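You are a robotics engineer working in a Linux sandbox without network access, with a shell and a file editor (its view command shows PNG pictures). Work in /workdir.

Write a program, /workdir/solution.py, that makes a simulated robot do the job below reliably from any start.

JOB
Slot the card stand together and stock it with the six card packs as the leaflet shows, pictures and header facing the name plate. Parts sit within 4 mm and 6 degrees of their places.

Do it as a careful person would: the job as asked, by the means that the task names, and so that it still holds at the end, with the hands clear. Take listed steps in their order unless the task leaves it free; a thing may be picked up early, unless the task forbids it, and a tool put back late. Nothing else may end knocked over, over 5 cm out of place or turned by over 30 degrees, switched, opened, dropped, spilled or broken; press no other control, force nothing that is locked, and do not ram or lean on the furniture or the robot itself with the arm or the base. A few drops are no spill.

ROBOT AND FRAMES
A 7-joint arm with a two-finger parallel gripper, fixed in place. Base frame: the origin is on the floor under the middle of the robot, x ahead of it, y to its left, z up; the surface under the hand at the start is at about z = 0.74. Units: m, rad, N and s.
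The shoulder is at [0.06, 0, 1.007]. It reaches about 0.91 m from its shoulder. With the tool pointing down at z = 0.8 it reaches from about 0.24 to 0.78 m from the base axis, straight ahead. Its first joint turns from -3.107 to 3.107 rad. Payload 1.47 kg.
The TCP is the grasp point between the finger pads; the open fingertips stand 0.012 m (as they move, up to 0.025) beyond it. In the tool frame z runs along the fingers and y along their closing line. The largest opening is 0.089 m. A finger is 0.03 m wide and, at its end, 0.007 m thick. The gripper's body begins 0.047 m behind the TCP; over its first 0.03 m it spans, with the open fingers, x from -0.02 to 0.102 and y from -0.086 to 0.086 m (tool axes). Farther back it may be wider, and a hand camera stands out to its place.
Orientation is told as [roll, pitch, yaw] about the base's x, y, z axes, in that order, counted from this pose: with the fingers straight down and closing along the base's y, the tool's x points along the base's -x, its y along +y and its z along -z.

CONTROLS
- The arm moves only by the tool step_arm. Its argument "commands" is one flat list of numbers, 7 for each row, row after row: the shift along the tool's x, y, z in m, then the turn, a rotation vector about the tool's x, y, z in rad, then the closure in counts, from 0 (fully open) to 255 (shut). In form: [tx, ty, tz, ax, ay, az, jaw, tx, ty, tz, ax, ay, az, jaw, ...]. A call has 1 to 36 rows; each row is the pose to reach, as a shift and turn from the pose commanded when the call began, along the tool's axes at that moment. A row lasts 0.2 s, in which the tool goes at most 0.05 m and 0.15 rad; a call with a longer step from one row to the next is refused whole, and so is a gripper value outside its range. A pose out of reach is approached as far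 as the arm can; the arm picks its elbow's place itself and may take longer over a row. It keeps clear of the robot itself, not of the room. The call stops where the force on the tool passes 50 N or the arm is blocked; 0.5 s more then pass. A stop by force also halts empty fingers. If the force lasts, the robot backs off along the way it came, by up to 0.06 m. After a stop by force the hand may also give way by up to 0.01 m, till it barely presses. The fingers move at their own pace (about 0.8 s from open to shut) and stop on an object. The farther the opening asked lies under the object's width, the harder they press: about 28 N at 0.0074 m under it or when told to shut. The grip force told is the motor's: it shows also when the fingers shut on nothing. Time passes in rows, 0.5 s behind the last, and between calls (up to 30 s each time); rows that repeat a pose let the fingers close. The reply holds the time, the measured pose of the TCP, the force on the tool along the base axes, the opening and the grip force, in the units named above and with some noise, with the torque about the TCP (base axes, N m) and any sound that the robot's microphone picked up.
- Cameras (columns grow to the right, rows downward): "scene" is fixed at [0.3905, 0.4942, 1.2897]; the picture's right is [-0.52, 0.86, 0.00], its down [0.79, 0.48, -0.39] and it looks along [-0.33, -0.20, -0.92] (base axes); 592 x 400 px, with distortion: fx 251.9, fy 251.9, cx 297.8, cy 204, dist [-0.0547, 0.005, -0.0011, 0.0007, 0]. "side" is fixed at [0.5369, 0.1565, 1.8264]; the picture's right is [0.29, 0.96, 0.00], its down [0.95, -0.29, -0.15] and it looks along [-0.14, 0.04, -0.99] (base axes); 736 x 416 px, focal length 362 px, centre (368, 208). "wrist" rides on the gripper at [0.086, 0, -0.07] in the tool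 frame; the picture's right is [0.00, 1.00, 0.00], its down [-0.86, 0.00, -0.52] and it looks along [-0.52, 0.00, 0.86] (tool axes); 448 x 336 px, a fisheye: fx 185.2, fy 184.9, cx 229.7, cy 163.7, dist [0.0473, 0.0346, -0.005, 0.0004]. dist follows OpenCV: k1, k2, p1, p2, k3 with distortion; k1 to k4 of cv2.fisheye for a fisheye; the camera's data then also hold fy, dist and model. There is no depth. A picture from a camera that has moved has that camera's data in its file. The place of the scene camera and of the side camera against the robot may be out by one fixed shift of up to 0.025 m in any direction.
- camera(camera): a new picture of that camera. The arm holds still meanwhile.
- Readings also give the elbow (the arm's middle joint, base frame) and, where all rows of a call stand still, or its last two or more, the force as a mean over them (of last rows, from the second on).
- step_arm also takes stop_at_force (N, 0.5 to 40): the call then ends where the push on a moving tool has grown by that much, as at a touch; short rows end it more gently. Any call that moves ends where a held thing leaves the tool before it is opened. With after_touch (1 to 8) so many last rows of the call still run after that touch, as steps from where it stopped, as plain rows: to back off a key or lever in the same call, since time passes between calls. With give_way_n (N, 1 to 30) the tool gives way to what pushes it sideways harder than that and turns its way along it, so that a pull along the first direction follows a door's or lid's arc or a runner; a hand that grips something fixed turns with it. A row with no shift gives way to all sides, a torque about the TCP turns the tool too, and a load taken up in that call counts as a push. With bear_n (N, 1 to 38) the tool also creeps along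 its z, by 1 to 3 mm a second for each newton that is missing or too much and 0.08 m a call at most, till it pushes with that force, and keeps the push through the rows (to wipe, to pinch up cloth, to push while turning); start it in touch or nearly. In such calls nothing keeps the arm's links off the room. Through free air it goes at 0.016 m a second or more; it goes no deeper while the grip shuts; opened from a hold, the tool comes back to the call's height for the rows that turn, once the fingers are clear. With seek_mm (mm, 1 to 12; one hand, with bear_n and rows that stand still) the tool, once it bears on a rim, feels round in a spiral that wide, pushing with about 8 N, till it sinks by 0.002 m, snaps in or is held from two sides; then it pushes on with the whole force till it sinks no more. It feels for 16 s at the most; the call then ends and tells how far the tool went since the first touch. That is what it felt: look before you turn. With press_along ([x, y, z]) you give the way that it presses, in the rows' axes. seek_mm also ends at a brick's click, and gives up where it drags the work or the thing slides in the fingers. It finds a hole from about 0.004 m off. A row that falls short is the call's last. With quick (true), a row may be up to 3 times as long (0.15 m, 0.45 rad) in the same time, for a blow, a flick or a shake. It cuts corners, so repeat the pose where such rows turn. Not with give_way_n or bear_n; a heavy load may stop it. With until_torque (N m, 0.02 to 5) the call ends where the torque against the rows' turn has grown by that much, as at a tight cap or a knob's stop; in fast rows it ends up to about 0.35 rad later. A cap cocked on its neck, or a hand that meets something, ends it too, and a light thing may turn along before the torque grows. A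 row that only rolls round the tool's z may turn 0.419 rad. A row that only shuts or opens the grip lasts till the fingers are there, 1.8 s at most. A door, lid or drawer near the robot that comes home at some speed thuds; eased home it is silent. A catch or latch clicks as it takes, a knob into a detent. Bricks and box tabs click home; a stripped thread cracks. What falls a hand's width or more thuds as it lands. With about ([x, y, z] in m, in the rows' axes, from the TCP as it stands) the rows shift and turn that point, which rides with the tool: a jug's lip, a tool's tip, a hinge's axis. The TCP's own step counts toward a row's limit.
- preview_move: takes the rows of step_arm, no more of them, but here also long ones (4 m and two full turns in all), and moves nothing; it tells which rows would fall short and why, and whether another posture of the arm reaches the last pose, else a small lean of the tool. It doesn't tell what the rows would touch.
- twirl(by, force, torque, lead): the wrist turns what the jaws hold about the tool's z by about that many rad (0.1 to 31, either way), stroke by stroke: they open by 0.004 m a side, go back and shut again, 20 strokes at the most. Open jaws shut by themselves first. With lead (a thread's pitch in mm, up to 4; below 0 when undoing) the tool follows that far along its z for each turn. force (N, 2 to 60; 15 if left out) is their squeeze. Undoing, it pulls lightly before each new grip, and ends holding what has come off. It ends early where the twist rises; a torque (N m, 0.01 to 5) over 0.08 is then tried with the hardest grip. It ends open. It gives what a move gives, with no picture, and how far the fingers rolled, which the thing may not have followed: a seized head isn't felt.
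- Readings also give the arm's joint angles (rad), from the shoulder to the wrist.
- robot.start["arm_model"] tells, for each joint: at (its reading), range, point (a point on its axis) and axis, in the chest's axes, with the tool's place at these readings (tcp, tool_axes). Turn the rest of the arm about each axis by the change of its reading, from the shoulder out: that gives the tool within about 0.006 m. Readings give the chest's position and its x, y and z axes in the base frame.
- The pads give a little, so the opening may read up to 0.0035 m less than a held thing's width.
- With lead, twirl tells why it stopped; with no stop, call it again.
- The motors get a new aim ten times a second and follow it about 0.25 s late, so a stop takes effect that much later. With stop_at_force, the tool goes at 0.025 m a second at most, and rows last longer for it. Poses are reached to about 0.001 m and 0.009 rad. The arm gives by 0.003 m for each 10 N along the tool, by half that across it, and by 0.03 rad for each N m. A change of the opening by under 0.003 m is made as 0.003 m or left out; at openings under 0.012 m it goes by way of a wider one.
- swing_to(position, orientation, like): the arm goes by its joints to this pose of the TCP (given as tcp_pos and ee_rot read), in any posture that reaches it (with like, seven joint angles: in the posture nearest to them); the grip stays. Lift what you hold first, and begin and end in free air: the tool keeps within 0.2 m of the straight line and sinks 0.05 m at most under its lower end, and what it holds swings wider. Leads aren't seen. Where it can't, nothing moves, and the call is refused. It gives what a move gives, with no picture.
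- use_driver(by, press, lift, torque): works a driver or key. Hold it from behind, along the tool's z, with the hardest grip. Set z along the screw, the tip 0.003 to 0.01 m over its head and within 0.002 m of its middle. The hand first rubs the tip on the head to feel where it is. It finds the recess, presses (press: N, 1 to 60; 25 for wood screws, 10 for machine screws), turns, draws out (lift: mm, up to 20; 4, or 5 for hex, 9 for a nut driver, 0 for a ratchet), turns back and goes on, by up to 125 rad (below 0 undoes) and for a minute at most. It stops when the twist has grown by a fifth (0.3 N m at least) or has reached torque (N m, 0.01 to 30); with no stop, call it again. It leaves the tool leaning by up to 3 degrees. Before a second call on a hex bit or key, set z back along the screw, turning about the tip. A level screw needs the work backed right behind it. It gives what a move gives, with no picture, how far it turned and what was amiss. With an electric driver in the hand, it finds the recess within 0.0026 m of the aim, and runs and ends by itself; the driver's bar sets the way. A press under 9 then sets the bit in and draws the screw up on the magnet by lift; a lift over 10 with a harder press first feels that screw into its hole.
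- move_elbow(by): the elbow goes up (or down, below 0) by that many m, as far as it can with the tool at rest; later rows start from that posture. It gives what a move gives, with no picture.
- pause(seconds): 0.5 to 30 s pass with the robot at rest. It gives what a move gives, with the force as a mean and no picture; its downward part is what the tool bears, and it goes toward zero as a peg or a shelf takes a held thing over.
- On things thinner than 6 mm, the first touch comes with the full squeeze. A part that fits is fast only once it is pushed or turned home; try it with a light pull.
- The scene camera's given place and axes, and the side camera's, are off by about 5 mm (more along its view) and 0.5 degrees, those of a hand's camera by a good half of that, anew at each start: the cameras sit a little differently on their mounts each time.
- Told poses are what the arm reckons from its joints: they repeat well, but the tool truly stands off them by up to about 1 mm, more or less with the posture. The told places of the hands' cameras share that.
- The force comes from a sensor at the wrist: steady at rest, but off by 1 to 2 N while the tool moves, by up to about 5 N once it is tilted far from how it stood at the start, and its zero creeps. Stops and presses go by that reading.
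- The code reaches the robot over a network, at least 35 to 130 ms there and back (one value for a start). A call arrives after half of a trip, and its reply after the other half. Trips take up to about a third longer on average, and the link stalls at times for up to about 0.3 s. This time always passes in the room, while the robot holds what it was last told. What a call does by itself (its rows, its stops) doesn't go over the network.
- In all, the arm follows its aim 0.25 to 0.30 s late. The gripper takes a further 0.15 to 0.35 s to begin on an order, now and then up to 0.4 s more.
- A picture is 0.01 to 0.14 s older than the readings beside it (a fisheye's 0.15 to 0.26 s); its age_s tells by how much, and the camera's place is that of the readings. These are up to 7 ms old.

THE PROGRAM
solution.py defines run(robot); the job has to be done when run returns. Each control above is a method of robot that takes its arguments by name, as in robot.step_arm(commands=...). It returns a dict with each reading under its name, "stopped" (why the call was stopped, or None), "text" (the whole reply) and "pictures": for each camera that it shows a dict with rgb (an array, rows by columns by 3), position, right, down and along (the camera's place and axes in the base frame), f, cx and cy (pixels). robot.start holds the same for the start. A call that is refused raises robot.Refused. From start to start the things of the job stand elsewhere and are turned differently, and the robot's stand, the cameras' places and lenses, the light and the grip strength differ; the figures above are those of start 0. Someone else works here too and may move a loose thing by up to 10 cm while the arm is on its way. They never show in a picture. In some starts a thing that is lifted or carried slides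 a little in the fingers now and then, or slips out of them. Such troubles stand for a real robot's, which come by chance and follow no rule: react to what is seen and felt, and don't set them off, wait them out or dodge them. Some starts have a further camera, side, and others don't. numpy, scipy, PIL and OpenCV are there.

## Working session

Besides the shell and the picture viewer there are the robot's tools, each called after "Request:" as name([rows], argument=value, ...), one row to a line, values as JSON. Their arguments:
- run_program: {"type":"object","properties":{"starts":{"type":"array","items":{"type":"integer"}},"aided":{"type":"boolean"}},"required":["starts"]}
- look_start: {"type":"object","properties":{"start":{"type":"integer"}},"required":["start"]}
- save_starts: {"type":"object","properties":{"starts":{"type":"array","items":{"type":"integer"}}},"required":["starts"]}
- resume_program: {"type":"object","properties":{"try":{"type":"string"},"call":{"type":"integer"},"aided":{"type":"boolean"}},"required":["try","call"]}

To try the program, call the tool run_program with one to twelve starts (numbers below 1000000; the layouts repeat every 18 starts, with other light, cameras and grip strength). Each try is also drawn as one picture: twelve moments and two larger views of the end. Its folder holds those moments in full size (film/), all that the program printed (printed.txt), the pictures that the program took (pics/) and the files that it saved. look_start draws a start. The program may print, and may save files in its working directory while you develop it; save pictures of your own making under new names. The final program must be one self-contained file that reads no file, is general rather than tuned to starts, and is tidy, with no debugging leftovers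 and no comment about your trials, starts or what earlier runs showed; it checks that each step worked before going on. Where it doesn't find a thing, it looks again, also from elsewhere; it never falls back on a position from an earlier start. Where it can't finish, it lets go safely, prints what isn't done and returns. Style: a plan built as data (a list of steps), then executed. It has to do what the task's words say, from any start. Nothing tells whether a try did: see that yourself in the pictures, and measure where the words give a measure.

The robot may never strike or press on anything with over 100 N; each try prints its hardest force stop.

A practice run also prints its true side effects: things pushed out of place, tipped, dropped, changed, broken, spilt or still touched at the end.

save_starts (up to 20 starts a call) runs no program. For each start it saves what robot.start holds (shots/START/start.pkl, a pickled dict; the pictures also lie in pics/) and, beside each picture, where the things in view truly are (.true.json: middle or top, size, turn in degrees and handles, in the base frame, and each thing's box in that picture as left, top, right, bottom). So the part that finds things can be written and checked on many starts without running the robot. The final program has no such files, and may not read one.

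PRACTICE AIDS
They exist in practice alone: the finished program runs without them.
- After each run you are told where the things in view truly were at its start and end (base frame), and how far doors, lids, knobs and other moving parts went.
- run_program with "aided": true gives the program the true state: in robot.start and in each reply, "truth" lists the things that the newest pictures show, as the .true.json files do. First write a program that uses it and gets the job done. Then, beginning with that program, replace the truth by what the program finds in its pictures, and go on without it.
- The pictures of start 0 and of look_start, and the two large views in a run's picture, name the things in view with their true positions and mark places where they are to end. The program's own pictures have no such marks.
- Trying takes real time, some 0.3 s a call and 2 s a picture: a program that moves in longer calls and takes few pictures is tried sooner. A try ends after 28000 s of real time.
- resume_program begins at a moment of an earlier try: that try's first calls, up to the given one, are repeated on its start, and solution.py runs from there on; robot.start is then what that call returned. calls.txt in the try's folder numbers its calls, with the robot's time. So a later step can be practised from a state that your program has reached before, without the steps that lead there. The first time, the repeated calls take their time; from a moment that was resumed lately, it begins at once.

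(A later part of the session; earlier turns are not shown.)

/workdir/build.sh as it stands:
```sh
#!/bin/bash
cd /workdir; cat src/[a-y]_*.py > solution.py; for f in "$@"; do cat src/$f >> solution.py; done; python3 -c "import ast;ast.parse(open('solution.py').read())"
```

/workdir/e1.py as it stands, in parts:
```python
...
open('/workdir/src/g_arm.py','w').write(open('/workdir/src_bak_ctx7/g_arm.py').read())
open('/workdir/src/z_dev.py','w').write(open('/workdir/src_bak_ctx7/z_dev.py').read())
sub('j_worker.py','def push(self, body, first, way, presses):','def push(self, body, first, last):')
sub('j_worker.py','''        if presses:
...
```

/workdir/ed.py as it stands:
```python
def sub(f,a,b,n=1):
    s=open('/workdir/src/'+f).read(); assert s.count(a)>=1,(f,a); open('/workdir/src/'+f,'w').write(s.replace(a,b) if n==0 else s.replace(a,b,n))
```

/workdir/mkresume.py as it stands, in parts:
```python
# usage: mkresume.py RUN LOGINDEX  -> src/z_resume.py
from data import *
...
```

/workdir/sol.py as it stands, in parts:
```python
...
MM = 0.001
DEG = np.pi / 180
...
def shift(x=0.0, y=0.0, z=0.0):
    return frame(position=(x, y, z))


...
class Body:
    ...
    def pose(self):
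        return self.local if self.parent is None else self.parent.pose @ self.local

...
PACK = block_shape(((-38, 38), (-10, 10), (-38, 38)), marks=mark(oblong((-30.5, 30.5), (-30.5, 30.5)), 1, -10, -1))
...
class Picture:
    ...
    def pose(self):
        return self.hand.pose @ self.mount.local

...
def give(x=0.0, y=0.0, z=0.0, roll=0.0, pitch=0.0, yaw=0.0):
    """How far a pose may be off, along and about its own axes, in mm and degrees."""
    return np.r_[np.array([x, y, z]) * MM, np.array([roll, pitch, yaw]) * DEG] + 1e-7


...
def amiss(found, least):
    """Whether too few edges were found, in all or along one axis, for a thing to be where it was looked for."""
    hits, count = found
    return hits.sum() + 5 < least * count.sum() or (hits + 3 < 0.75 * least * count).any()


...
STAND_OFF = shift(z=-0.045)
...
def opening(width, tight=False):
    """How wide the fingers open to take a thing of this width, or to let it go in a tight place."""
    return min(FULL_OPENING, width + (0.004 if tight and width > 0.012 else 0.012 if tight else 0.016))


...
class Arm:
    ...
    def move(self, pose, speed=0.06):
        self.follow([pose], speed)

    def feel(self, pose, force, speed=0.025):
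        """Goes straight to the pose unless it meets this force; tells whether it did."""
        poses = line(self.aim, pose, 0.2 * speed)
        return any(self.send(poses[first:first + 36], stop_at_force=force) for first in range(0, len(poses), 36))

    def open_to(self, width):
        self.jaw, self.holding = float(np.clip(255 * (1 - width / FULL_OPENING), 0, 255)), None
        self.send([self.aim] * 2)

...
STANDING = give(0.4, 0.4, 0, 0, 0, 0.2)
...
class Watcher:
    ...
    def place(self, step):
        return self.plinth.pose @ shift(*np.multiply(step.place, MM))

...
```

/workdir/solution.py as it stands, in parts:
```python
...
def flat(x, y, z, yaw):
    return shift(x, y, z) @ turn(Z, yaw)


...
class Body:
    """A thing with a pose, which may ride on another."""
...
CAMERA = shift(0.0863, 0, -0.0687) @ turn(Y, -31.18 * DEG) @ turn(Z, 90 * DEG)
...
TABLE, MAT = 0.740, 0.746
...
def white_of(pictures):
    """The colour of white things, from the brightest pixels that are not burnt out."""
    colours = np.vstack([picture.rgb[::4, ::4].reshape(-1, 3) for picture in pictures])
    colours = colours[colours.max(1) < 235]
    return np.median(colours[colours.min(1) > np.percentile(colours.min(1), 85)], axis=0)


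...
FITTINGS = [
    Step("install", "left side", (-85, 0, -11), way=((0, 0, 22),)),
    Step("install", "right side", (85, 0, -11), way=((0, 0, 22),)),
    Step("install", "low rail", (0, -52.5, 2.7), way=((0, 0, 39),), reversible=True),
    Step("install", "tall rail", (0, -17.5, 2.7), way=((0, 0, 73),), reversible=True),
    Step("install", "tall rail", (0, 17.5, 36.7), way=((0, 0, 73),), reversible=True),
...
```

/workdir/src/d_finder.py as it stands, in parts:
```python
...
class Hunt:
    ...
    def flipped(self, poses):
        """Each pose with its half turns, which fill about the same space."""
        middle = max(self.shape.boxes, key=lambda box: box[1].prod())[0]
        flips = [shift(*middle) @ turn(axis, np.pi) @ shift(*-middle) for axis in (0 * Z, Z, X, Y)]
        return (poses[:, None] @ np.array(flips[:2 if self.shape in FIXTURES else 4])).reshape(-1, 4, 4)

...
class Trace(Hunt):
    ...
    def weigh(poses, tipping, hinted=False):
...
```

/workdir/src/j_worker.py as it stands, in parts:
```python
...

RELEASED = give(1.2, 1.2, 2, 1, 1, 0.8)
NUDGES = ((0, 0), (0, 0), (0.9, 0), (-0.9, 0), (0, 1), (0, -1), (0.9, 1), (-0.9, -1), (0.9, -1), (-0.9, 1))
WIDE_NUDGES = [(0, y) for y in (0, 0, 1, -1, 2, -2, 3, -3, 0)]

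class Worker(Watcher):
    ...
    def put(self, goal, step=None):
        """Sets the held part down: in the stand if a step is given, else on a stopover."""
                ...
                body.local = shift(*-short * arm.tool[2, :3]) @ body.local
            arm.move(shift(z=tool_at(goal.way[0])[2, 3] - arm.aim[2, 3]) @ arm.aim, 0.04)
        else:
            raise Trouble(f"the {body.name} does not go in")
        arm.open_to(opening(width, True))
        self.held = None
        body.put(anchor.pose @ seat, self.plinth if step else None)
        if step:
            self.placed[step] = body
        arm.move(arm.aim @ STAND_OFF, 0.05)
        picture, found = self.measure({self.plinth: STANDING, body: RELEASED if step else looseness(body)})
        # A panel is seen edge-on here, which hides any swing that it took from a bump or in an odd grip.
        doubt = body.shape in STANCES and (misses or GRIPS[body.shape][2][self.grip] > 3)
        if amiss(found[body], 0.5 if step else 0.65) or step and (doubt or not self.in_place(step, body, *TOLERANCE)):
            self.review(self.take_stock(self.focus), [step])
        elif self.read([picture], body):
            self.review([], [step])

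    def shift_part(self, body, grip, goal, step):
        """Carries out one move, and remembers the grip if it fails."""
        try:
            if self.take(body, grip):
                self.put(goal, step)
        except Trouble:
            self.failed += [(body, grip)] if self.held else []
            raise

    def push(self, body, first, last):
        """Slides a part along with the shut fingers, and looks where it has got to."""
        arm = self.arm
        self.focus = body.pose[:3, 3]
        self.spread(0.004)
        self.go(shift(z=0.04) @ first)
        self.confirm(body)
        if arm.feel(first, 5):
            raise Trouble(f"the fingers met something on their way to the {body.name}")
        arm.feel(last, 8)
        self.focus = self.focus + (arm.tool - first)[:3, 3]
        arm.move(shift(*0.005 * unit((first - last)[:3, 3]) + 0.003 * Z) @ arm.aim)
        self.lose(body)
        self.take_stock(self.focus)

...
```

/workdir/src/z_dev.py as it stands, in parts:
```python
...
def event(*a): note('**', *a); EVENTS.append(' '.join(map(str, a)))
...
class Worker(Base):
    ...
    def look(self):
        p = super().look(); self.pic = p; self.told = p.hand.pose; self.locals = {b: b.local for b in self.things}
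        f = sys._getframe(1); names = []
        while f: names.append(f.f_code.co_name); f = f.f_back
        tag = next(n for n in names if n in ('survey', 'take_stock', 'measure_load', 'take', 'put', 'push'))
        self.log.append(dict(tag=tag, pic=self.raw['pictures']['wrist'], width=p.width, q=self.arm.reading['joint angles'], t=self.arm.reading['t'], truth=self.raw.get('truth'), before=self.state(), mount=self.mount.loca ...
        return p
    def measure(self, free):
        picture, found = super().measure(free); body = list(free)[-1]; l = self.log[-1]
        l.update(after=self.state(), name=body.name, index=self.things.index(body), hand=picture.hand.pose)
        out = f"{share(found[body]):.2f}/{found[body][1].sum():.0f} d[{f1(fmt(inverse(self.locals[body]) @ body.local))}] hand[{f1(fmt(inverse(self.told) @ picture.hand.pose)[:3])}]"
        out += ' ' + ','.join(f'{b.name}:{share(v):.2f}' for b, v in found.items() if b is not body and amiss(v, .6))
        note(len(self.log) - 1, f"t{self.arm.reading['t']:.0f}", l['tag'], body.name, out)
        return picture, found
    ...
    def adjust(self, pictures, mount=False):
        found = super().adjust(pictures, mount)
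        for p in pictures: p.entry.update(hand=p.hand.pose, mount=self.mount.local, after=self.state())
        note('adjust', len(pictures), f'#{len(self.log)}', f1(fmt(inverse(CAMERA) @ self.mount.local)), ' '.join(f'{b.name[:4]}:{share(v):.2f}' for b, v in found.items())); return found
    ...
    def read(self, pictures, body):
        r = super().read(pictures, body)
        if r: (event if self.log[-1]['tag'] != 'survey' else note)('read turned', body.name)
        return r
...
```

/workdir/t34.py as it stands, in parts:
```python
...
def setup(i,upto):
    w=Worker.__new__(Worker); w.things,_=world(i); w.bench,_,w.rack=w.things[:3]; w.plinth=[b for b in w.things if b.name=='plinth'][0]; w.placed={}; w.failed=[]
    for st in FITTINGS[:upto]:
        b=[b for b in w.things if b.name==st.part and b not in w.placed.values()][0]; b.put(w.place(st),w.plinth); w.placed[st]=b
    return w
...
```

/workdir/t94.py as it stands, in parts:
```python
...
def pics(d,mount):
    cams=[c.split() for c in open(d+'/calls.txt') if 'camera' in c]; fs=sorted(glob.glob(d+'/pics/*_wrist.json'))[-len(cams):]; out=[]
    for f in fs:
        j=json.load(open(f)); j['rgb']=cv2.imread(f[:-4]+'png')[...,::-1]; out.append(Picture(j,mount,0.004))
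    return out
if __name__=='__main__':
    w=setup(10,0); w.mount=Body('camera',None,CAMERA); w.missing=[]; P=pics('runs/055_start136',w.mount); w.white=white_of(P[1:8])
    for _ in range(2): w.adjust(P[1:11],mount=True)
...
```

```bash
cd /workdir && cat src/d_finder.py
```

```text
# ---------------------------------------------------------------- finding things

GROUND = np.stack(np.meshgrid(np.arange(-1.2, 1.3, 0.006), np.arange(-1.2, 1.2, 0.006), MAT), axis=-1)[:, :, 0]
SPACE = np.mgrid[-0.36:0.6:0.009, -0.31:0.34:0.009, 0.002:0.2:0.012].reshape(3, -1).T
GOOD_FIT, FAIR_FIT = 0.76, 0.66


def white_of(pictures):
    """The colour of white things, from the brightest pixels that are not burnt out."""
    colours = np.vstack([picture.rgb[::4, ::4].reshape(-1, 3) for picture in pictures])
    colours = colours[colours.max(1) < 235]
    return np.median(colours[colours.min(1) > np.percentile(colours.min(1), 85)], axis=0)


def blue_ground(picture):
    """Which points of the ground the picture shows in the mat's blue."""
    pixels = picture.project(GROUND)
    red, green, blue = np.moveaxis(sample(cv2.blur(picture.rgb, (3, 3)), pixels) / white_of([picture]), -1, 0)
    mask = picture.inside(pixels) & (blue > 1.55 * red + 0.01) & (blue > 1.2 * green) & (red < 0.6)
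    return cv2.morphologyEx(mask.astype(np.uint8), cv2.MORPH_OPEN, np.ones((4, 4))) > 0


def mat_frame(points):
    """The frame on the middle of the mat, with y away from the robot, or None if these points do not span it."""
    fits = []
    for yaw in np.arange(0, 360, 0.25) * DEG:
        low, high = np.percentile(points[::3] @ turn(Z, yaw)[:3, :2], (0.2, 99.8), axis=0)
        if high[0] - low[0] > high[1] - low[1] and low[1] + high[1] > 0:
            fits.append((np.prod(high - low), yaw, low, high))
    _, yaw, low, high = min(fits)
    if (np.abs(high - low - MAT_SIZE) < (0.03, 0.06)).all():
        return turn(Z, yaw) @ shift((low[0] + high[0]) / 2, low[1] + MAT_SIZE[1] / 2 - 0.01, MAT)
    return None


# Each hue is a range of log(red / green) and log(blue / green): its two ends and its width.
HUES = {
    "blue": ((-0.48, 0.72), (-0.22, 0.47), 0.08),
    "white": ((-0.03, 0.02), (0.16, -0.13), 0.07),
    "walnut": ((0.24, -0.1), (0.62, -0.52), 0.08),
    "pine": ((0.21, -0.42), (0.47, -0.8), 0.08),
    "oak": ((0.26, -0.2), (0.8, -1.2), 0.15),
    "plum": ((1.3, 0.62), (1.7, 0.8), 0.12),
    "pink": ((0.62, 0.24), (0.9, 0.33), 0.1),
    "yellow": ((0.27, -1.35), (0.44, -2.7), 0.14),
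    "red": ((1.6, 0.15), (2.3, 0.22), 0.25),
}
CARD = ("white", box((-30, 30), (-11, -9), (-30, 30))), (None, box((-20, 20), (-11, -9), (-24, 24)))

# The hue of each thing, and the patches on it that have another.
LOOKS = {
    "bench": ("white", ("blue", BENCH.boxes[0] + (0 * Z, np.full(3, 0.1 * MM)))),
    "rack": ("oak",),
    "plinth": ("walnut", ("white", box((-50, 50), (-74, -61), (-1, 1)))),
    "left side": ("oak",), "right side": ("oak",), "low rail": ("oak",), "tall rail": ("oak",),
    "header": ("plum", ("white", box((-52, 52), (-3, -2), (89, 114)))),
    "shelf": ("pine",),
    "rose pack": ("pink", *CARD), "sunflower pack": ("yellow", *CARD), "strawberry pack": ("red", *CARD),
}


def hue_numbers(name, points):
    """The hue at points on a thing, as its number; one past the last for what has no one hue."""
    ground, *patches = LOOKS.get(name, (None,))
    hues = [*HUES, None]
    numbers = np.full(len(points), hues.index(ground))
    for hue, (middle, half) in patches:
        numbers[(np.abs(points - middle) < half).all(1)] = hues.index(hue)
    return numbers


def skin(family):
    """Points spread evenly over a thing and what rides on it, in no order, with their normals and hues."""
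    rows = []
    for body in family:
        boxes, seat = body.shape.boxes, inverse(family[0].pose) @ body.pose
        areas = np.cumsum(np.repeat(4 * np.prod(boxes[:, 1], axis=1, keepdims=True) / boxes[:, 1], 2))
        ranks = np.linspace(0, 1, int(areas[-1] / (4 * MM) ** 2))
        steps = np.outer(np.arange(len(ranks)) + 0.5, 1.1673039782614 ** -np.arange(1.0, 5)) % 1
        faces = np.searchsorted(areas, steps[:, 3] * areas[-1])
        normals = np.eye(3)[faces // 2 % 3] * (faces % 2 * 2 - 1)[:, None]
        points = boxes[faces // 6, 0] + boxes[faces // 6, 1] * np.where(normals == 0, 2 * steps[:, :3] - 1, normals)
        bare = ~within(boxes, points + 0.1 * MM * normals)
        columns = apply(seat, points), normals @ seat[:3, :3].T, hue_numbers(body.name, points), ranks
        rows.append(np.column_stack(columns)[bare])
    rows = np.vstack(rows)
    rows = rows[np.argsort(rows[:, 7])]
    rows = rows[rows[:, 6] < len(HUES)]
    return rows[:, :3], rows[:, 3:6], rows[:, 6].astype(int)


class Sight:
    """What a picture shows that the known things do not account for."""

    def __init__(self, picture, white, things):
        self.picture, self.rays = picture, picture.rays().reshape(-1, 3)
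        light = np.log(cv2.GaussianBlur(picture.rgb, (0, 0), 0.8) / white + 0.004).reshape(-1, 3)
        chroma = light[:, ::2] - light[:, 1:2]
        self.hues = np.ones((len(HUES) + 1, len(chroma)), np.float32)
        for k, (start, end, width) in enumerate(HUES.values()):
            way, off = np.subtract(end, start), chroma - start
            off -= np.clip(off @ way / (way @ way), 0, 1)[:, None] * way
            self.hues[k] = 1 / (1 + ((off ** 2).sum(1) / width ** 2) ** 2)
        self.vague = 0.3 - 0.6 * self.hues[2:-1].max(0)
        self.depth = np.where(picture.inside(picture.grid()), 9.0, 0.0).ravel()
        self.known, self.faces = 1 - self.hues[5:-1].max(0), np.zeros(len(chroma), np.float32)
        self.cover(None, picture.hand.pose, hand_boxes(picture.width)[:-2] + (0 * Z, np.full(3, 2 * MM)))
        for body in things:
            self.cover(body.name, body.pose, body.shape.boxes)

    def cover(self, name, pose, boxes):
        """Takes a known thing into account: it hides what is behind it and explains its own hue."""
        eye = apply(inverse(pose), self.picture.pose[:3, 3])
        for middle, half in boxes:
            towards = pose[:3, :3] @ (middle - eye)
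            clear = towards @ towards - half @ half
            index = np.flatnonzero(self.rays @ towards > (np.sqrt(clear) if clear > 0 else -np.inf))
            ways = self.rays[index] @ pose[:3, :3] + 1e-12
            through, across = (middle - eye) / ways, half / np.abs(ways)
            near = (through - across).max(1)
            hit = (near > 0) & (near < (through + across).min(1)) & (near < self.depth[index])
            index, points = index[hit], eye + ways[hit] * near[hit, None]
            self.depth[index], self.known[index] = near[hit], self.hues[hue_numbers(name, points), index]
            plain = name in LOOKS and name not in PRINTS
            self.faces[index] = plain * (self.faces.max() + 1 + (through - across)[hit].argmax(1))

    def lookup(self, local):
        """For points in the camera's frame: their pixels' numbers, their distances and whether they show."""
        height, width = self.picture.rgb.shape[:2]
        column, row = np.moveaxis(self.picture.pixels(local) + 0.5, -1, 0).astype(int)
        index = row.clip(0, height - 1) * width + column.clip(0, width - 1)
        distance = np.sqrt(dot(local, local))
        return index, distance, distance < self.depth[index] + 0.004

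    def gains(self, index, hues):
        """How much better than the known things these hues fit at these pixels, and how far that can be told."""
        own, known = self.hues[hues, index], self.known[index]
        return own - known + (1 - own) * (1 - known) * self.vague[index], 1 - own * known

    def strange_edges(self):
        """For each pixel: whether a new edge could be told there, how far off the nearest one is, in pixels,
        and the normal of the plane through that edge and the eye, in the camera's frame."""
        picture, size = self.picture, self.picture.rgb.shape[:2]
        light = np.log(cv2.GaussianBlur(picture.rgb, (0, 0), 0.6) + 3)
        slope = ((np.gradient(light, axis=1) + 1j * np.gradient(light, axis=0)) ** 2).sum(-1)
        slope = cv2.GaussianBlur(slope.real, (0, 0), 0.9) + 1j * cv2.GaussianBlur(slope.imag, (0, 0), 0.9)
        strength, angle = np.sqrt(np.abs(slope)).astype(np.float32), np.angle(slope) / 2
        across = np.dstack([np.cos(angle), np.sin(angle)])
        ridge = strength >= np.maximum(*(sample(strength, picture.grid() + way * across) for way in (1, -1)))
        faces = self.faces.reshape(size)
        telling = (faces > 0) & (cv2.morphologyEx(faces, cv2.MORPH_GRADIENT, np.ones((3, 3))) == 0)
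        strong = strength > 0.03 + 2 * np.median(strength[telling])
        edges = telling & ridge & strong & (self.hues[0].reshape(size) < 0.7)
        rays = (self.rays @ picture.pose[:3, :3]).reshape(*size, 3)
        along = np.gradient(rays, axis=0) * across[..., :1] - np.gradient(rays, axis=1) * across[..., 1:]
        distance, nearest = distance_transform_edt(~edges, return_indices=True)
        return telling.ravel(), distance.ravel(), unit(np.cross(rays, along))[tuple(nearest)].reshape(-1, 3)


class Hunt:
    """The search for one thing, with what rides on it, in what the pictures leave unexplained."""

    def __init__(self, sights, family, bench):
        self.sights, self.shape, self.bench = sights, family[0].shape, bench
        self.points, self.normals, self.hues = skin(family)
        self.middle = (self.points.min(0) + self.points.max(0)) / 2
        self.random = np.random.default_rng(len(sights))
        self.level, self.tried = True, []

    def gain(self, poses, count):
        """How much of the pictures the thing explains in each pose, and what part that is of all that would show."""
        total, most = np.zeros((2, len(poses)))
        for sight in self.sights:
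            seen = inverse(sight.picture.pose) @ poses
            turned = seen[:, :3, :3].transpose(0, 2, 1)
            local = self.points[:count] @ turned + seen[:, None, :3, 3]
            index, distance, shows = sight.lookup(local)
            gain, telling = sight.gains(index, self.hues[:count])
            weight = shows * (-dot(local, self.normals[:count] @ turned) / distance).clip(0)
            total, most = total + (weight * gain).mean(1), most + (weight * telling).mean(1)
        return total, total / (most + 0.1)

    def merits(self, poses, count):
        total, purity = self.gain(poses, count)
        return total * np.abs(purity) ** 1.5

    def grounded(self, poses):
        floor = MAT - (poses[..., 2, :3] @ self.points[:300].T).min(-1)
        poses[..., 2, 3] = floor if self.level else np.maximum(floor - 0.007, poses[..., 2, 3])
        return poses

    def seeds(self, count):
        """Random poses through the places that show the thing's hue from all sides."""
        space = apply(self.bench, SPACE[SPACE[:, 2] < 0.1] if self.level else SPACE)
        votes = np.zeros(len(space))
        for sight in self.sights:
            index, _, shows = sight.lookup(apply(inverse(sight.picture.pose), space))
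            gain, _ = sight.gains(index, np.bincount(self.hues).argmax())
            votes += shows * np.where(gain < 0, 2 * gain, gain)
        chances = (votes - 0.25 * votes.max()).clip(1e-9)
        poses = np.tile(np.eye(4), (count, 1, 1))
        if self.level:
            yaws = Rotation.from_rotvec(np.outer(self.random.uniform(0, 2 * np.pi, count), Z)).as_matrix()
            poses[:, :3, :3] = yaws @ self.random.choice(LIES[self.shape], count)[:, :3, :3]
        else:
            poses[:, :3, :3] = Rotation.from_quat(self.random.normal(size=(count, 4))).as_matrix()
        through = np.einsum("nij,nj->ni", poses[:, :3, :3], self.random.choice(self.points, count))
        poses[:, :3, 3] = self.random.choice(space, count, p=chances / chances.sum()) - through
        return self.grounded(poses)

    def climb(self, poses, sizes, count):
        """Improves each pose by random moves of these sizes."""
        freedom, tries = ((1, 1, 0, 0, 0, 18), 16) if self.level else ((1, 1, 1, 18, 18, 18), 32)
        for size in sizes:
            steps = size * self.random.normal(size=(len(poses), tries, 6)) * freedom
            steps *= self.random.random(steps.shape) < 0.7 * (np.arange(tries) > 0)[:, None]
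            turns = Rotation.from_rotvec(steps[..., 3:].reshape(-1, 3)).as_matrix().reshape(-1, tries, 3, 3)
            moved = np.repeat(poses[:, None], tries, axis=1)
            moved[..., :3, :3] = turns @ moved[..., :3, :3]
            moved[..., :3, 3] += steps[..., :3] + (poses[:, None] - moved)[..., :3, :3] @ self.middle
            merits = self.merits(self.grounded(moved).reshape(-1, 4, 4), count).reshape(-1, tries)
            poses = moved[np.arange(len(poses)), merits.argmax(1)]
        return poses

    def best(self, poses, count, keep):
        """The best of these poses on the bench, less those that fill the same space as a better or a tried one."""
        spread, kept = np.diag(2 * self.points.std(0)), list(self.tried)

        def bulk(pose):
            return np.c_[pose[:3, :3] @ spread @ pose[:3, :3].T, apply(pose, self.middle)]

        bulks = [bulk(pose) for pose in kept]
        for pose in poses[np.argsort(-self.merits(poses, count))[:20 * keep]]:
            fresh = not bulks or np.linalg.norm(np.array(bulks) - bulk(pose), axis=(1, 2)).min() > 0.014
            on_bench = apply(inverse(self.bench) @ pose, self.middle)[0] > SPACE[0, 0]
            if fresh and on_bench and len(kept) < len(self.tried) + keep:
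                kept.append(pose)
                bulks.append(bulk(pose))
        return np.array(kept[len(self.tried):]).reshape(-1, 4, 4)

    def flipped(self, poses):
        """Each pose with its half turns, which fill about the same space."""
        middle = max(self.shape.boxes, key=lambda box: box[1].prod())[0]
        flips = [shift(*middle) @ turn(axis, np.pi) @ shift(*-middle) for axis in (0 * Z, Z, X, Y)]
        return (poses[:, None] @ np.array(flips[:2 if self.shape in FIXTURES else 4])).reshape(-1, 4, 4)

    def candidates(self, level):
        """A few new poses that fit the hues well: flat on the bench, or else in any way."""
        self.level = level
        poses = self.best(self.seeds(4000 if level else 9000), 60, 40)
        poses = self.best(self.climb(poses, np.geomspace(0.015, 0.005, 6), 80), 300, 8)
        poses = self.best(self.climb(self.flipped(poses), np.geomspace(0.008, 0.003, 5), 160), 600, 6)
        poses = self.climb(poses, np.geomspace(0.004, 0.001, 5), 400)
        self.tried += list(poses)
        return poses


class Trace(Hunt):
    """The same search by edges instead of hues, for wood that has fallen on wood."""

    def __init__(self, sights, family, bench):
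        super().__init__(sights, family, bench)
        self.maps = [sight.strange_edges() for sight in sights]
        self.order = self.random.permutation(len(self.shape.points))

    def merits(self, poses, count):
        """How much more of the thing's edges would lie on new edges in the pictures than by chance."""
        shape, chosen, total = self.shape, self.order[:count], np.zeros(len(poses))
        for sight, (telling, off, planes) in zip(self.sights, self.maps):
            seen = inverse(sight.picture.pose) @ poses
            turned = seen[:, :3, :3].transpose(0, 2, 1)
            local, tangents = shape.points[chosen] @ turned + seen[:, None, :3, 3], shape.tangents[chosen] @ turned
            index, distance, shows = sight.lookup(local)
            facing = np.minimum(*(dot(local, shape.normals[chosen, k] @ turned) for k in (0, 1))) < 0
            length = np.sqrt(1.001 - (dot(local, tangents) / distance) ** 2)
            askew = dot(planes[index], tangents) / length
            match = 1 / (1 + (off[index] / 1.5) ** 2 + (askew / 0.15) ** 2)
            total += (shows * facing * telling[index] * length * (match - 0.15)).mean(1)
        return total

    def wires(self):
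        """Points in space, with their directions, that lie on new edges in three pictures or more."""
        points = []
        for sight, (_, off, _) in zip(self.sights, self.maps):
            if (off == 0).any():
                index, eye = self.random.choice(np.flatnonzero(off == 0), 60000), sight.picture.pose[:3, 3]
                distance = sight.depth[index] - 0.004 - 0.2 * self.random.random(len(index)) ** 2
                points.append(eye + sight.rays[index] * distance[:, None])
        points, normals = np.vstack([*points, Z]), []
        for sight, (_, off, planes) in zip(self.sights, self.maps):
            index, _, shows = sight.lookup(apply(inverse(sight.picture.pose), points))
            normals.append((shows & (off[index] < 1.1))[:, None] * planes[index] @ sight.picture.pose[:3, :3].T)
        normals = np.stack(normals, axis=1)
        likely = np.argsort(-normals.any(2).sum(1))[:20000]
        points, normals = points[likely], normals[likely]
        spread, axes = np.linalg.eigh(normals.transpose(0, 2, 1) @ normals)
        votes = (normals.any(2) * (np.abs(normals @ axes[..., :1])[..., 0] < 0.07)).sum(1) + spread[:, 1].clip(0, 0.3)
        best = np.argsort(-votes)[:1500]
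        return points[best], axes[best, :, 0]

    def seeds(self, count):
        """Random poses that lay an edge of the thing along such a point."""
        points, ways = self.wires()
        wire, own = self.random.integers(len(points), size=count), self.random.choice(self.order, count)
        frames = []
        for first in (ways[wire] * self.random.choice((1, -1), (count, 1)), self.shape.tangents[own]):
            second = unit(np.cross(first, self.random.normal(size=(count, 3))))
            frames.append(np.stack([first, second, np.cross(first, second)], axis=2))
        poses = np.tile(np.eye(4), (count, 1, 1))
        poses[:, :3, :3] = frames[0] @ frames[1].transpose(0, 2, 1)
        poses[:, :3, 3] = points[wire] - np.einsum("nij,nj->ni", poses[:, :3, :3], self.shape.points[own])
        return poses


def leeway(body, along, across):
    """The give of a thing, in mm and degrees alike: as it slides on a level face, and as it lifts or tips."""
    up = np.abs(body.pose[2, :3])
    across *= body.shape not in FIXTURES
    return give(*(along + (across - along) * up), *(across + (along - across) * up))


def settled(body):
    """The pose of a thing made to rest flat on the table, the mat or the plinth, or None if it does not."""
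    pose = body.pose
    down = np.abs(pose[2, :3]).argmax()
    axis = np.cross(pose[:3, down] * np.sign(pose[2, down]), Z)
    pose = frame(turn(axis, 1)[:3, :3] @ pose[:3, :3], pose[:3, 3])
    drop = min((level - lowest(pose, body.shape.boxes) for level in (TABLE, MAT, MAT + 0.018)), key=abs)
    return shift(z=drop) @ pose if np.linalg.norm(axis) < 2 * DEG and abs(drop) < 2.5 * MM else None


def find(sights, family, things, hints=()):
    """Looks for a thing, first where hinted, and puts it where it fits the pictures best. Tells how well it fits."""
    body, pictures, bench = family[0], [sight.picture for sight in sights], things[0].pose
    hunt, rivals = Hunt(sights, family, bench), [Hunt(sights, [Body(name, PACK, bench)], bench) for name in PRINTS]
    trace = Trace(sights, family, bench) if body.shape in PLYWOOD else None
    trials = [(0, 0, 0, body.pose)]

    def weigh(poses, tipping, hinted=False):
        for pose in poses:
            body.put(pose)
            for size in (4, 1.5):
                found = sum(fit(pictures, family, things + family, {body: leeway(body, size, tipping * size)}).values())
            (total,), (purity,) = hunt.gain(body.pose[None], 1500)
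            own = body.shape is not PACK or all(rival.gain(body.pose[None], 1500)[0] < total + 0.01 for rival in rivals)
            lines = trace.merits(body.pose[None], 2000)[0] if trace else 0
            divider = hinted and body.shape is SHELF and share(found[:, 1:], 10) > 0.6
            signs = total * (own and purity > 0.08) + max(0, lines - 0.2) + 0.5 * divider
            free = body.shape not in (SHELF, PACK) or Room(things).gap(body.pose, body.shape.boxes) > -0.004
            free &= all(apart(other.pose, body.pose)[0] > 0.01 for other in things if other.shape is body.shape)
            sound = share(found, 20) * (free and signs > 0.05 and found[0].sum() > 25 and not amiss(found, 0.6))
            trials.append((signs * sound ** 4, sound, len(trials), body.pose))

    weigh(hints, 0.5, hinted=True)
    for way, level in ((hunt, True), (hunt, body.shape in FIXTURES), (trace, False)) * 2:
        if way and max(trials)[1] < GOOD_FIT:
            poses = way.candidates(level)
            weigh(poses[:2] if body.shape in FIXTURES else poses, 0.7 if level else 1)
    if body.shape not in (*FIXTURES, PACK) and max(trials)[1]:
        weigh(hunt.flipped(max(trials)[3][None])[1:], 1)
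    poses = np.array([max(trials)[3], max(trials)[3] @ HALF_TURN])
    body.put(poses[hunt.merits(poses, 5000).argmax() if body.shape in (PLINTH, PACK, HEADER) else 0])
    return max(trials)[1]


# The ink of each picture in tenths, every ten degrees clockwise from the top on two circles (mm).
# The sunflower's heart sits a little above the middle.
PRINTS = {
    "rose pack": {19: "000288870000000005775000000057770000", 23: "000028710000000001660000000007710000"},
    "sunflower pack": {8: "999999999887665555555556678899999999", 9: "999998876555555555555555555567889999"},
    "strawberry pack": {19: "338700999986600757077799980067675207", 23: "017110023001010200004268757043041000"},
}
CLOCK = np.array([(np.sin(a), 0, np.cos(a)) for a in np.arange(36) * 10 * DEG])
SQUARE = CLOCK / np.abs(CLOCK).max(1, keepdims=True)


def true_turn(pictures, body, things):
    """The turn that brings a pack's pose in line with its printed front, or None if the pictures ask for none."""
    circles, hue = PRINTS[body.name], np.array(HUES[LOOKS[body.name][0]][0])
    spots = np.vstack([*(radius * CLOCK for radius in circles), 27 * SQUARE, 34 * SQUARE]) * MM - 0.0102 * Y
    inks, scores = np.array([list(map(int, circle)) for circle in circles.values()]) / 10, np.zeros((2, 4))
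    for picture, (side, flip) in itertools.product(pictures, enumerate(FLIPS)):
        pose, eye = body.pose @ flip, picture.pose[:3, 3]
        points, sight = apply(pose, spots), pose[:3, 3] - eye
        pixels, facing = picture.project(points), unit(sight) @ pose[:3, 1]
        shows = (picture.inside(pixels) & in_view(picture, points, [b for b in things if b is not body])).reshape(4, 36)
        rim, sharpness = shows[2] & shows[3], facing / np.linalg.norm(sight)
        if facing < 0.25 or rim.sum() < 8:
            continue
        colours = sample(picture.rgb, pixels.reshape(4, 36, 2)) + 0.5
        tint = np.log(colours[3, rim] / colours[2, rim])
        framed = np.median((tint[:, ::2] - tint[:, 1:2]) @ hue) / (hue @ hue)
        scores[side] += min(1, 0.3 * sharpness, 1.5 * rim.mean() * facing) * np.clip(5 * framed - 1, -1, 1)
        paper = np.max([np.roll(colours[2, :, 1] * shows[2], k) for k in range(-2, 3)], axis=0)
        clear = shows[:2] & (paper > 0)
        if framed > 0.2 and clear.any(1).all():
            def pattern(ink):
                return np.concatenate([row[ok] - row[ok].mean() for row, ok in zip(ink, clear)])
            seen = pattern(-np.minimum(colours[:2, :, 1] / (paper + 1e-6), 1))
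            misfits = np.array([((seen - pattern(np.roll(inks, 9 * k, axis=1))) ** 2).sum() for k in range(4)])
            scores[side] -= min(1, 0.15 * sharpness) ** 2 * clear.mean() * (misfits - misfits.min()) / (72 * inks.var())
    scores[0] += 0.15
    scores[:, 0] += 0.05
    side, quarter = np.unravel_index(scores.argmax(), scores.shape)
    return FLIPS[side] @ QUARTERS[quarter] if side or quarter else None
```

```bash
cd /workdir && cat src/z_drop.py src/z_drop2.py; cat ed.py; grep -h "slipped" runs/0[2-5]*/detail.txt | grep TROUBLE | sed 's/.*fingers //' | sort | awk '{print}' | column -c 200 | head -50
```

```text
# dev only: lets go of panels on the way, to exercise the recovery
Logged = Worker
PLAN = [Step("survey"), Step("gather"), *FITTINGS[:6]]
class Worker(Logged):
    def __init__(self, robot):
        super().__init__(robot); self.dropped = set(); self.rng = np.random.default_rng(int(abs(robot.start['joint angles'][0]) * 1e3 + robot.start['pictures']['wrist']['rgb'].sum()) % 99991)
    def go(self, pose, speed=0.14, floor=MAT + 0.085):
        b, arm = self.held, self.arm
        if b and b.shape in STANCES and b not in self.dropped and self.rng.random() < 0.6:
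            self.dropped.add(b)
            legs = route(self.room(b), [(np.eye(4), hand_boxes(round(arm.width, 3))), (b.local, b.shape.boxes)], arm.aim, pose, arm.spin, floor)
            P = sum(legs, []); k = int(len(P) * self.rng.uniform(.15, 1)) + 1
            arm.follow(P[:k], speed); w = arm.width; arm.open_to(w + .004); arm.open_to(0)
            raise Trouble('test drop')
        if b: self.dropped.add(b)
        super().go(pose, speed, floor)
    def attempt(self, step):
        self.fails = 0
        return super().attempt(step)
    def take_stock(self, target):
        self.fails += 1
        if self.fails > 4: raise RuntimeError('gave up')
        return super().take_stock(target)

# dev only: lets go of panels on the way, to exercise the recovery
Logged = Worker
PLAN = [Step("survey"), Step("gather"), *FITTINGS[:2]]
class Worker(Logged):
    def __init__(self, robot):
        super().__init__(robot); self.dropped = set(); self.rng = np.random.default_rng(int(abs(robot.start['joint angles'][0]) * 1e3 + robot.start['pictures']['wrist']['rgb'].sum()) % 99991)
    def go(self, pose, speed=0.14, floor=MAT + 0.085):
        b, arm = self.held, self.arm
        if b and b.shape in STANCES and b not in self.dropped and self.rng.random() < 2:
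            self.dropped.add(b)
            legs = route(self.room(b), [(np.eye(4), hand_boxes(round(arm.width, 3))), (b.local, b.shape.boxes)], arm.aim, pose, arm.spin, floor)
            P = sum(legs, []); k = int(len(P) * self.rng.uniform(.15, 1)) + 1
            arm.follow(P[:k], speed); w = arm.width; arm.open_to(w + .004); arm.open_to(0)
            raise Trouble('test drop')
        if b: self.dropped.add(b)
        super().go(pose, speed, floor)
    def attempt(self, step):
        self.fails = 0
        return super().attempt(step)
    def take_stock(self, target):
        self.fails += 1
        if self.fails > 4: raise RuntimeError('gave up')
        return super().take_stock(target)
def sub(f,a,b,n=1):
    s=open('/workdir/src/'+f).read(); assert s.count(a)>=1,(f,a); open('/workdir/src/'+f,'w').write(s.replace(a,b) if n==0 else s.replace(a,b,n))bash: column: command not found
```

```bash
cd /workdir && grep -h "slipped" runs/0[2-5]*/detail.txt | grep TROUBLE | sed 's/.*fingers //' | sort | tr '\n' ';'; echo; ls runs/0[2-5]*/detail.txt | wc -l
```

```text
header z0.900;header z0.901;header z0.969;left side z0.805;left side z0.808;left side z0.858;left side z0.886;left side z0.937;low rail z0.867;low rail z0.873;low rail z0.906;low rail z0.908;low rail z0.987;right side z0.963;right side z1.000;rose pack z0.885;rose pack z0.903;rose pack z0.905;rose pack z0.918;rose pack z0.924;rose pack z0.926;rose pack z0.927;rose pack z0.946;rose pack z0.965;rose pack z0.972;rose pack z0.993;rose pack z1.013;rose pack z1.018;rose pack z1.037;rose pack z1.037;rose pack z1.038;rose pack z1.049;rose pack z1.060;rose pack z1.078;rose pack z1.082;rose pack z1.082;rose pack z1.084;shelf z0.832;shelf z0.841;shelf z0.882;shelf z0.882;shelf z0.892;shelf z0.896;shelf z0.913;shelf z0.916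;shelf z0.916;shelf z0.917;shelf z0.921;shelf z0.922;shelf z0.929;shelf z0.936;shelf z0.937;shelf z0.943;shelf z0.959;shelf z0.960;shelf z0.962;shelf z0.964;shelf z0.968;shelf z0.975;shelf z0.976;shelf z1.033;shelf z1.041;shelf z1.054;shelf z1.064;shelf z1.064;shelf z1.065;strawberry pack z0.805;strawberry pack z0.859;strawberry pack z0.859;strawberry pack z0.890;strawberry pack z0.898;strawberry pack z0.903;strawberry pack z0.903;strawberry pack z0.906;strawberry pack z0.917;strawberry pack z0.929;strawberry pack z1.069;strawberry pack z1.083;sunflower pack z0.919;sunflower pack z0.925;sunflower pack z0.959;sunflower pack z0.976;sunflower pack z0.977;sunflower pack z0.992;sunflower pack z1.008;sunflower pack z1.008;sunflower pack z1.036;tall rail z0.848;tall rail z0.867;
100
```

```bash
cd /workdir && cat > e.py <<'E'
from ed import sub
sub('d_finder.py','''def settled(body):
    """The pose of a thing made to rest flat on the table, the mat or the plinth, or None if it does not."""''',
'''def settled(body, angle=2 * DEG, height=2.5 * MM):
    """The pose of a thing made to rest flat on table, mat, rack or plinth, or None if it is not this close to that."""''')
sub('d_finder.py','''np.linalg.norm(axis) < 2 * DEG and abs(drop) < 2.5 * MM else None''','''np.linalg.norm(axis) < angle and abs(drop) < height else None''')
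sub('d_finder.py','''            trials.append((signs * sound ** 4, sound, len(trials), body.pose))
''','''            trials.append((signs * sound ** 4 * (0.8 if settled(body) is None else 1), sound, len(trials), body.pose))
''')
sub('d_finder.py','''        weigh(hunt.flipped(max(trials)[3][None])[1:], 1)
''','''        weigh(hunt.flipped(max(trials)[3][None])[1:], 1)
        body.put(max(trials)[3])
        rest = settled(body, 14 * DEG, 5 * MM)
        weigh([] if rest is None else [rest], 0.03)
''')
sub('j_worker.py','''            self.placed[step] = body
        arm.move(arm.aim @ STAND_OFF, 0.05)
''','''            self.placed[step] = body
        if step and body.shape is PACK:
            self.centre(step, body, width)
        arm.move(arm.aim @ STAND_OFF, 0.05)
''')
sub('j_worker.py','''    def shift_part(self, body, grip, goal, step):''','''    def centre(self, step, body, width):
        """Moves a pack that stands between the open fingers to the middle of its shelf, which is deeper than it."""
        arm = self.arm
        body.local = shift(z=-step.aim[2] * MM) @ body.local
        found = self.measure({self.plinth: STANDING, body: SHELVED})[1][body]
        error = body.local[1, 3] - step.place[1] * MM
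        if 1.3 * MM < abs(error) < 6 * MM and not amiss(found, 0.6):
            low, across = arm.aim, shift(*-0.85 * error * self.plinth.pose[:3, 1])
            arm.open_to(width - 0.006)
            arm.move(shift(z=0.003) @ low, 0.02)
            arm.feel(across @ arm.aim, 4)
            arm.feel(shift(z=-0.003) @ arm.aim, 4)
            arm.open_to(opening(width, True))
            body.put(across @ body.pose, self.plinth)

    def shift_part(self, body, grip, goal, step):''')
sub('j_worker.py','''RELEASED = give(1.2, 1.2, 2, 1, 1, 0.8)
''','''RELEASED = give(1.2, 1.2, 2, 1, 1, 0.8)
SHELVED = give(1.5, 2, 0.2, 0.7, 0.3, 0.8)
''')
sub('z_dev.py','''    def push(self, body, first, last):''','''    def centre(self, step, body, width):
        t = self.arm.reading['t']; super().centre(step, body, width)
        if self.arm.reading['t'] > t + 2: event('centred', body.name)
    def push(self, body, first, last):''')
sub('z_dev.py',"'measure_load', 'take', 'put', 'push')","'measure_load', 'take', 'centre', 'put', 'push')")
E
python e.py && awk 'length>120' src/[a-y]_*.py; python t94.py
```

```text
{'l': 982, 'r': 982, 'low': 910, 'tall': 958, 'head': 838, 'shelf': 1766, 'pack': 2224}
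[ 3.69  1.39 -4.11 -0.26  0.23  0.19]
[]
[  0.43  -1.09  20.39   0.44 127.17 127.06] [   0.43    0.11    0.21   -0.57   -0.08 -179.96]
[  0.56  -1.38  20.24   0.41 127.3  127.05] [   0.56    0.26   -0.08   -0.45   -0.17 -179.92]
[  0.52  -1.3   20.18   0.46 127.29 127.  ] [   0.52    0.32   -0.     -0.53   -0.2  -179.93]
['tal w5 0>0 to [-250.  -94.]', 'low w38 26>64 to [-270. -234.]', 'low w5 60>30']
```

```bash
cd /workdir && cat > t95.py <<'E'
from t94 import *
import re
w=setup(10,0); w.mount=Body('camera',None,CAMERA); w.missing=[]; P=pics('runs/055_start136',w.mount); w.white=white_of(P[1:8])
for _ in range(2): w.adjust(P[1:11],mount=True)
for st in FITTINGS[:2]:
    b=[b for b in w.things if b.name==st.part][0]; b.put(w.place(st),w.plinth); w.placed[st]=b
s=min((b for b in w.things if b.name=='shelf'),key=lambda b:np.linalg.norm(b.pose[:2,3]-(.869,.179))); s.put(flat(.8,.159,MAT,136*DEG))
N={v:k for k,v in vars(sol).items() if isinstance(v,Shape)}
state=[dict(name=b.name,shape=N[b.shape],pose=b.pose.tolist(),placed=b in w.placed.values(),parent=b.parent and b.parent.name) for b in w.things]
print([s['name'] for s in state])
src=open('src/z_resume.py').read().split('\n'); src[1]='STATE = '+repr(dict(state=state,mount=w.mount.local.tolist(),white=w.white.tolist())); open('src/z_resume.py','w').write('\n'.join(src))
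E
python t95.py; ./build.sh z_dev.py z_resume.py
```

```text
{'l': 982, 'r': 982, 'low': 910, 'tall': 958, 'head': 838, 'shelf': 1766, 'pack': 2224}
['bench', 'leaflet', 'rack', 'low rail', 'tall rail', 'tall rail', 'left side', 'right side', 'header', 'plinth', 'shelf', 'strawberry pack', 'strawberry pack', 'shelf', 'sunflower pack', 'sunflower pack', 'shelf', 'rose pack', 'rose pack']
```

Request:
resume_program(try="055_start136", call=104, aided=true)

```text
start 136: the program ran to its end; ended at 1031 s after 399 calls; force stops 0; side effects: none; picture: runs/056_start136/film.png
truly, at the start (base frame, m): stand plinth middle [0.437, 0.243, 0.755], turned -129.0 degrees; stepped side middle [0.324, 0.421, 0.824], turned -134.0 degrees; stepped side middle [0.367, 0.465, 0.824], turned -134.0 degrees; low rail middle [0.229, 0.323, 0.771], turned -44.0 degrees; tall rail middle [0.26, 0.355, 0.788], turned -44.0 degrees; tall rail middle [0.292, 0.387, 0.788], turned -44.0 degrees; header panel middle [0.403, 0.502, 0.814], turned -44.0 degrees; divided shelf middle [0.727, 0.118, 0.772], turned -44.0 degrees; strawberry card pack middle [0.598, 0.054, 0.784], turned -74.0 degrees; strawberry card pack middle [0.699, -0.126, 0.783], turned 102.0 degrees; divided shelf middle [0.869, 0.179, 0.772], turned 75.0 degrees; sunflower card pack middle [0.737, 0.026, 0.784], turned -55.0 degrees; sunflower card pack middle [0.531, -0.017, 0.784], turned -27.0 degrees; divided shelf middle [0.59, 0.335, 0.772], turned -44.0 degrees; rose card pack middle [0.635, 0.109, 0.784], turned -41.0 degrees; rose card pack middle [0.714, -0.042, 0.784], turned 102.0 degrees
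truly, at the end (base frame, m): stand plinth middle [0.438, 0.243, 0.755], turned -129.0 degrees; stepped side middle [0.489, 0.305, 0.825], turned -130.0 degrees; stepped side middle [0.386, 0.18, 0.825], turned -130.0 degrees; low rail middle [0.397, 0.276, 0.786], turned -129.0 degrees; tall rail middle [0.451, 0.231, 0.837], turned -129.0 degrees; tall rail middle [0.424, 0.253, 0.803], turned 51.0 degrees; header panel middle [0.478, 0.209, 0.897], turned -129.0 degrees; divided shelf middle [0.465, 0.22, 0.864], turned -129.0 degrees; strawberry card pack middle [0.383, 0.231, 0.813], turned -129.0 degrees; strawberry card pack middle [0.438, 0.299, 0.813], turned -129.0 degrees; divided shelf middle [0.411, 0.264, 0.796], turned 51.0 degrees; sunflower card pack middle [0.411, 0.209, 0.847], turned -129.0 degrees; sunflower card pack middle [0.465, 0.277, 0.847], turned -129.0 degrees; divided shelf middle [0.439, 0.242, 0.83], turned 51.0 degrees; rose card pack middle [0.493, 0.254, 0.881], turned -129.0 degrees; rose card pack middle [0.437, 0.188, 0.881], turned -130.0 degrees
The stand is built and stocked.
lose low rail; t223 #1 TROUBLE the low rail is not where it was None z0.844; move tall rail aside w5 lean 0>0; move low rail aside w38 lean 26>64; lose low rail; t331 #14 TROUBLE the low rail is not where it was None z0.875; review header redo ['header']; t592 #48 TROUBLE the part slipped out of the fingers shelf z1.035; lose shelf; lose strawberry pack; lose strawberry pack; t856 #84 TROUBLE the strawberry pack is not where it was None z0.876 | worst 1.9
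```

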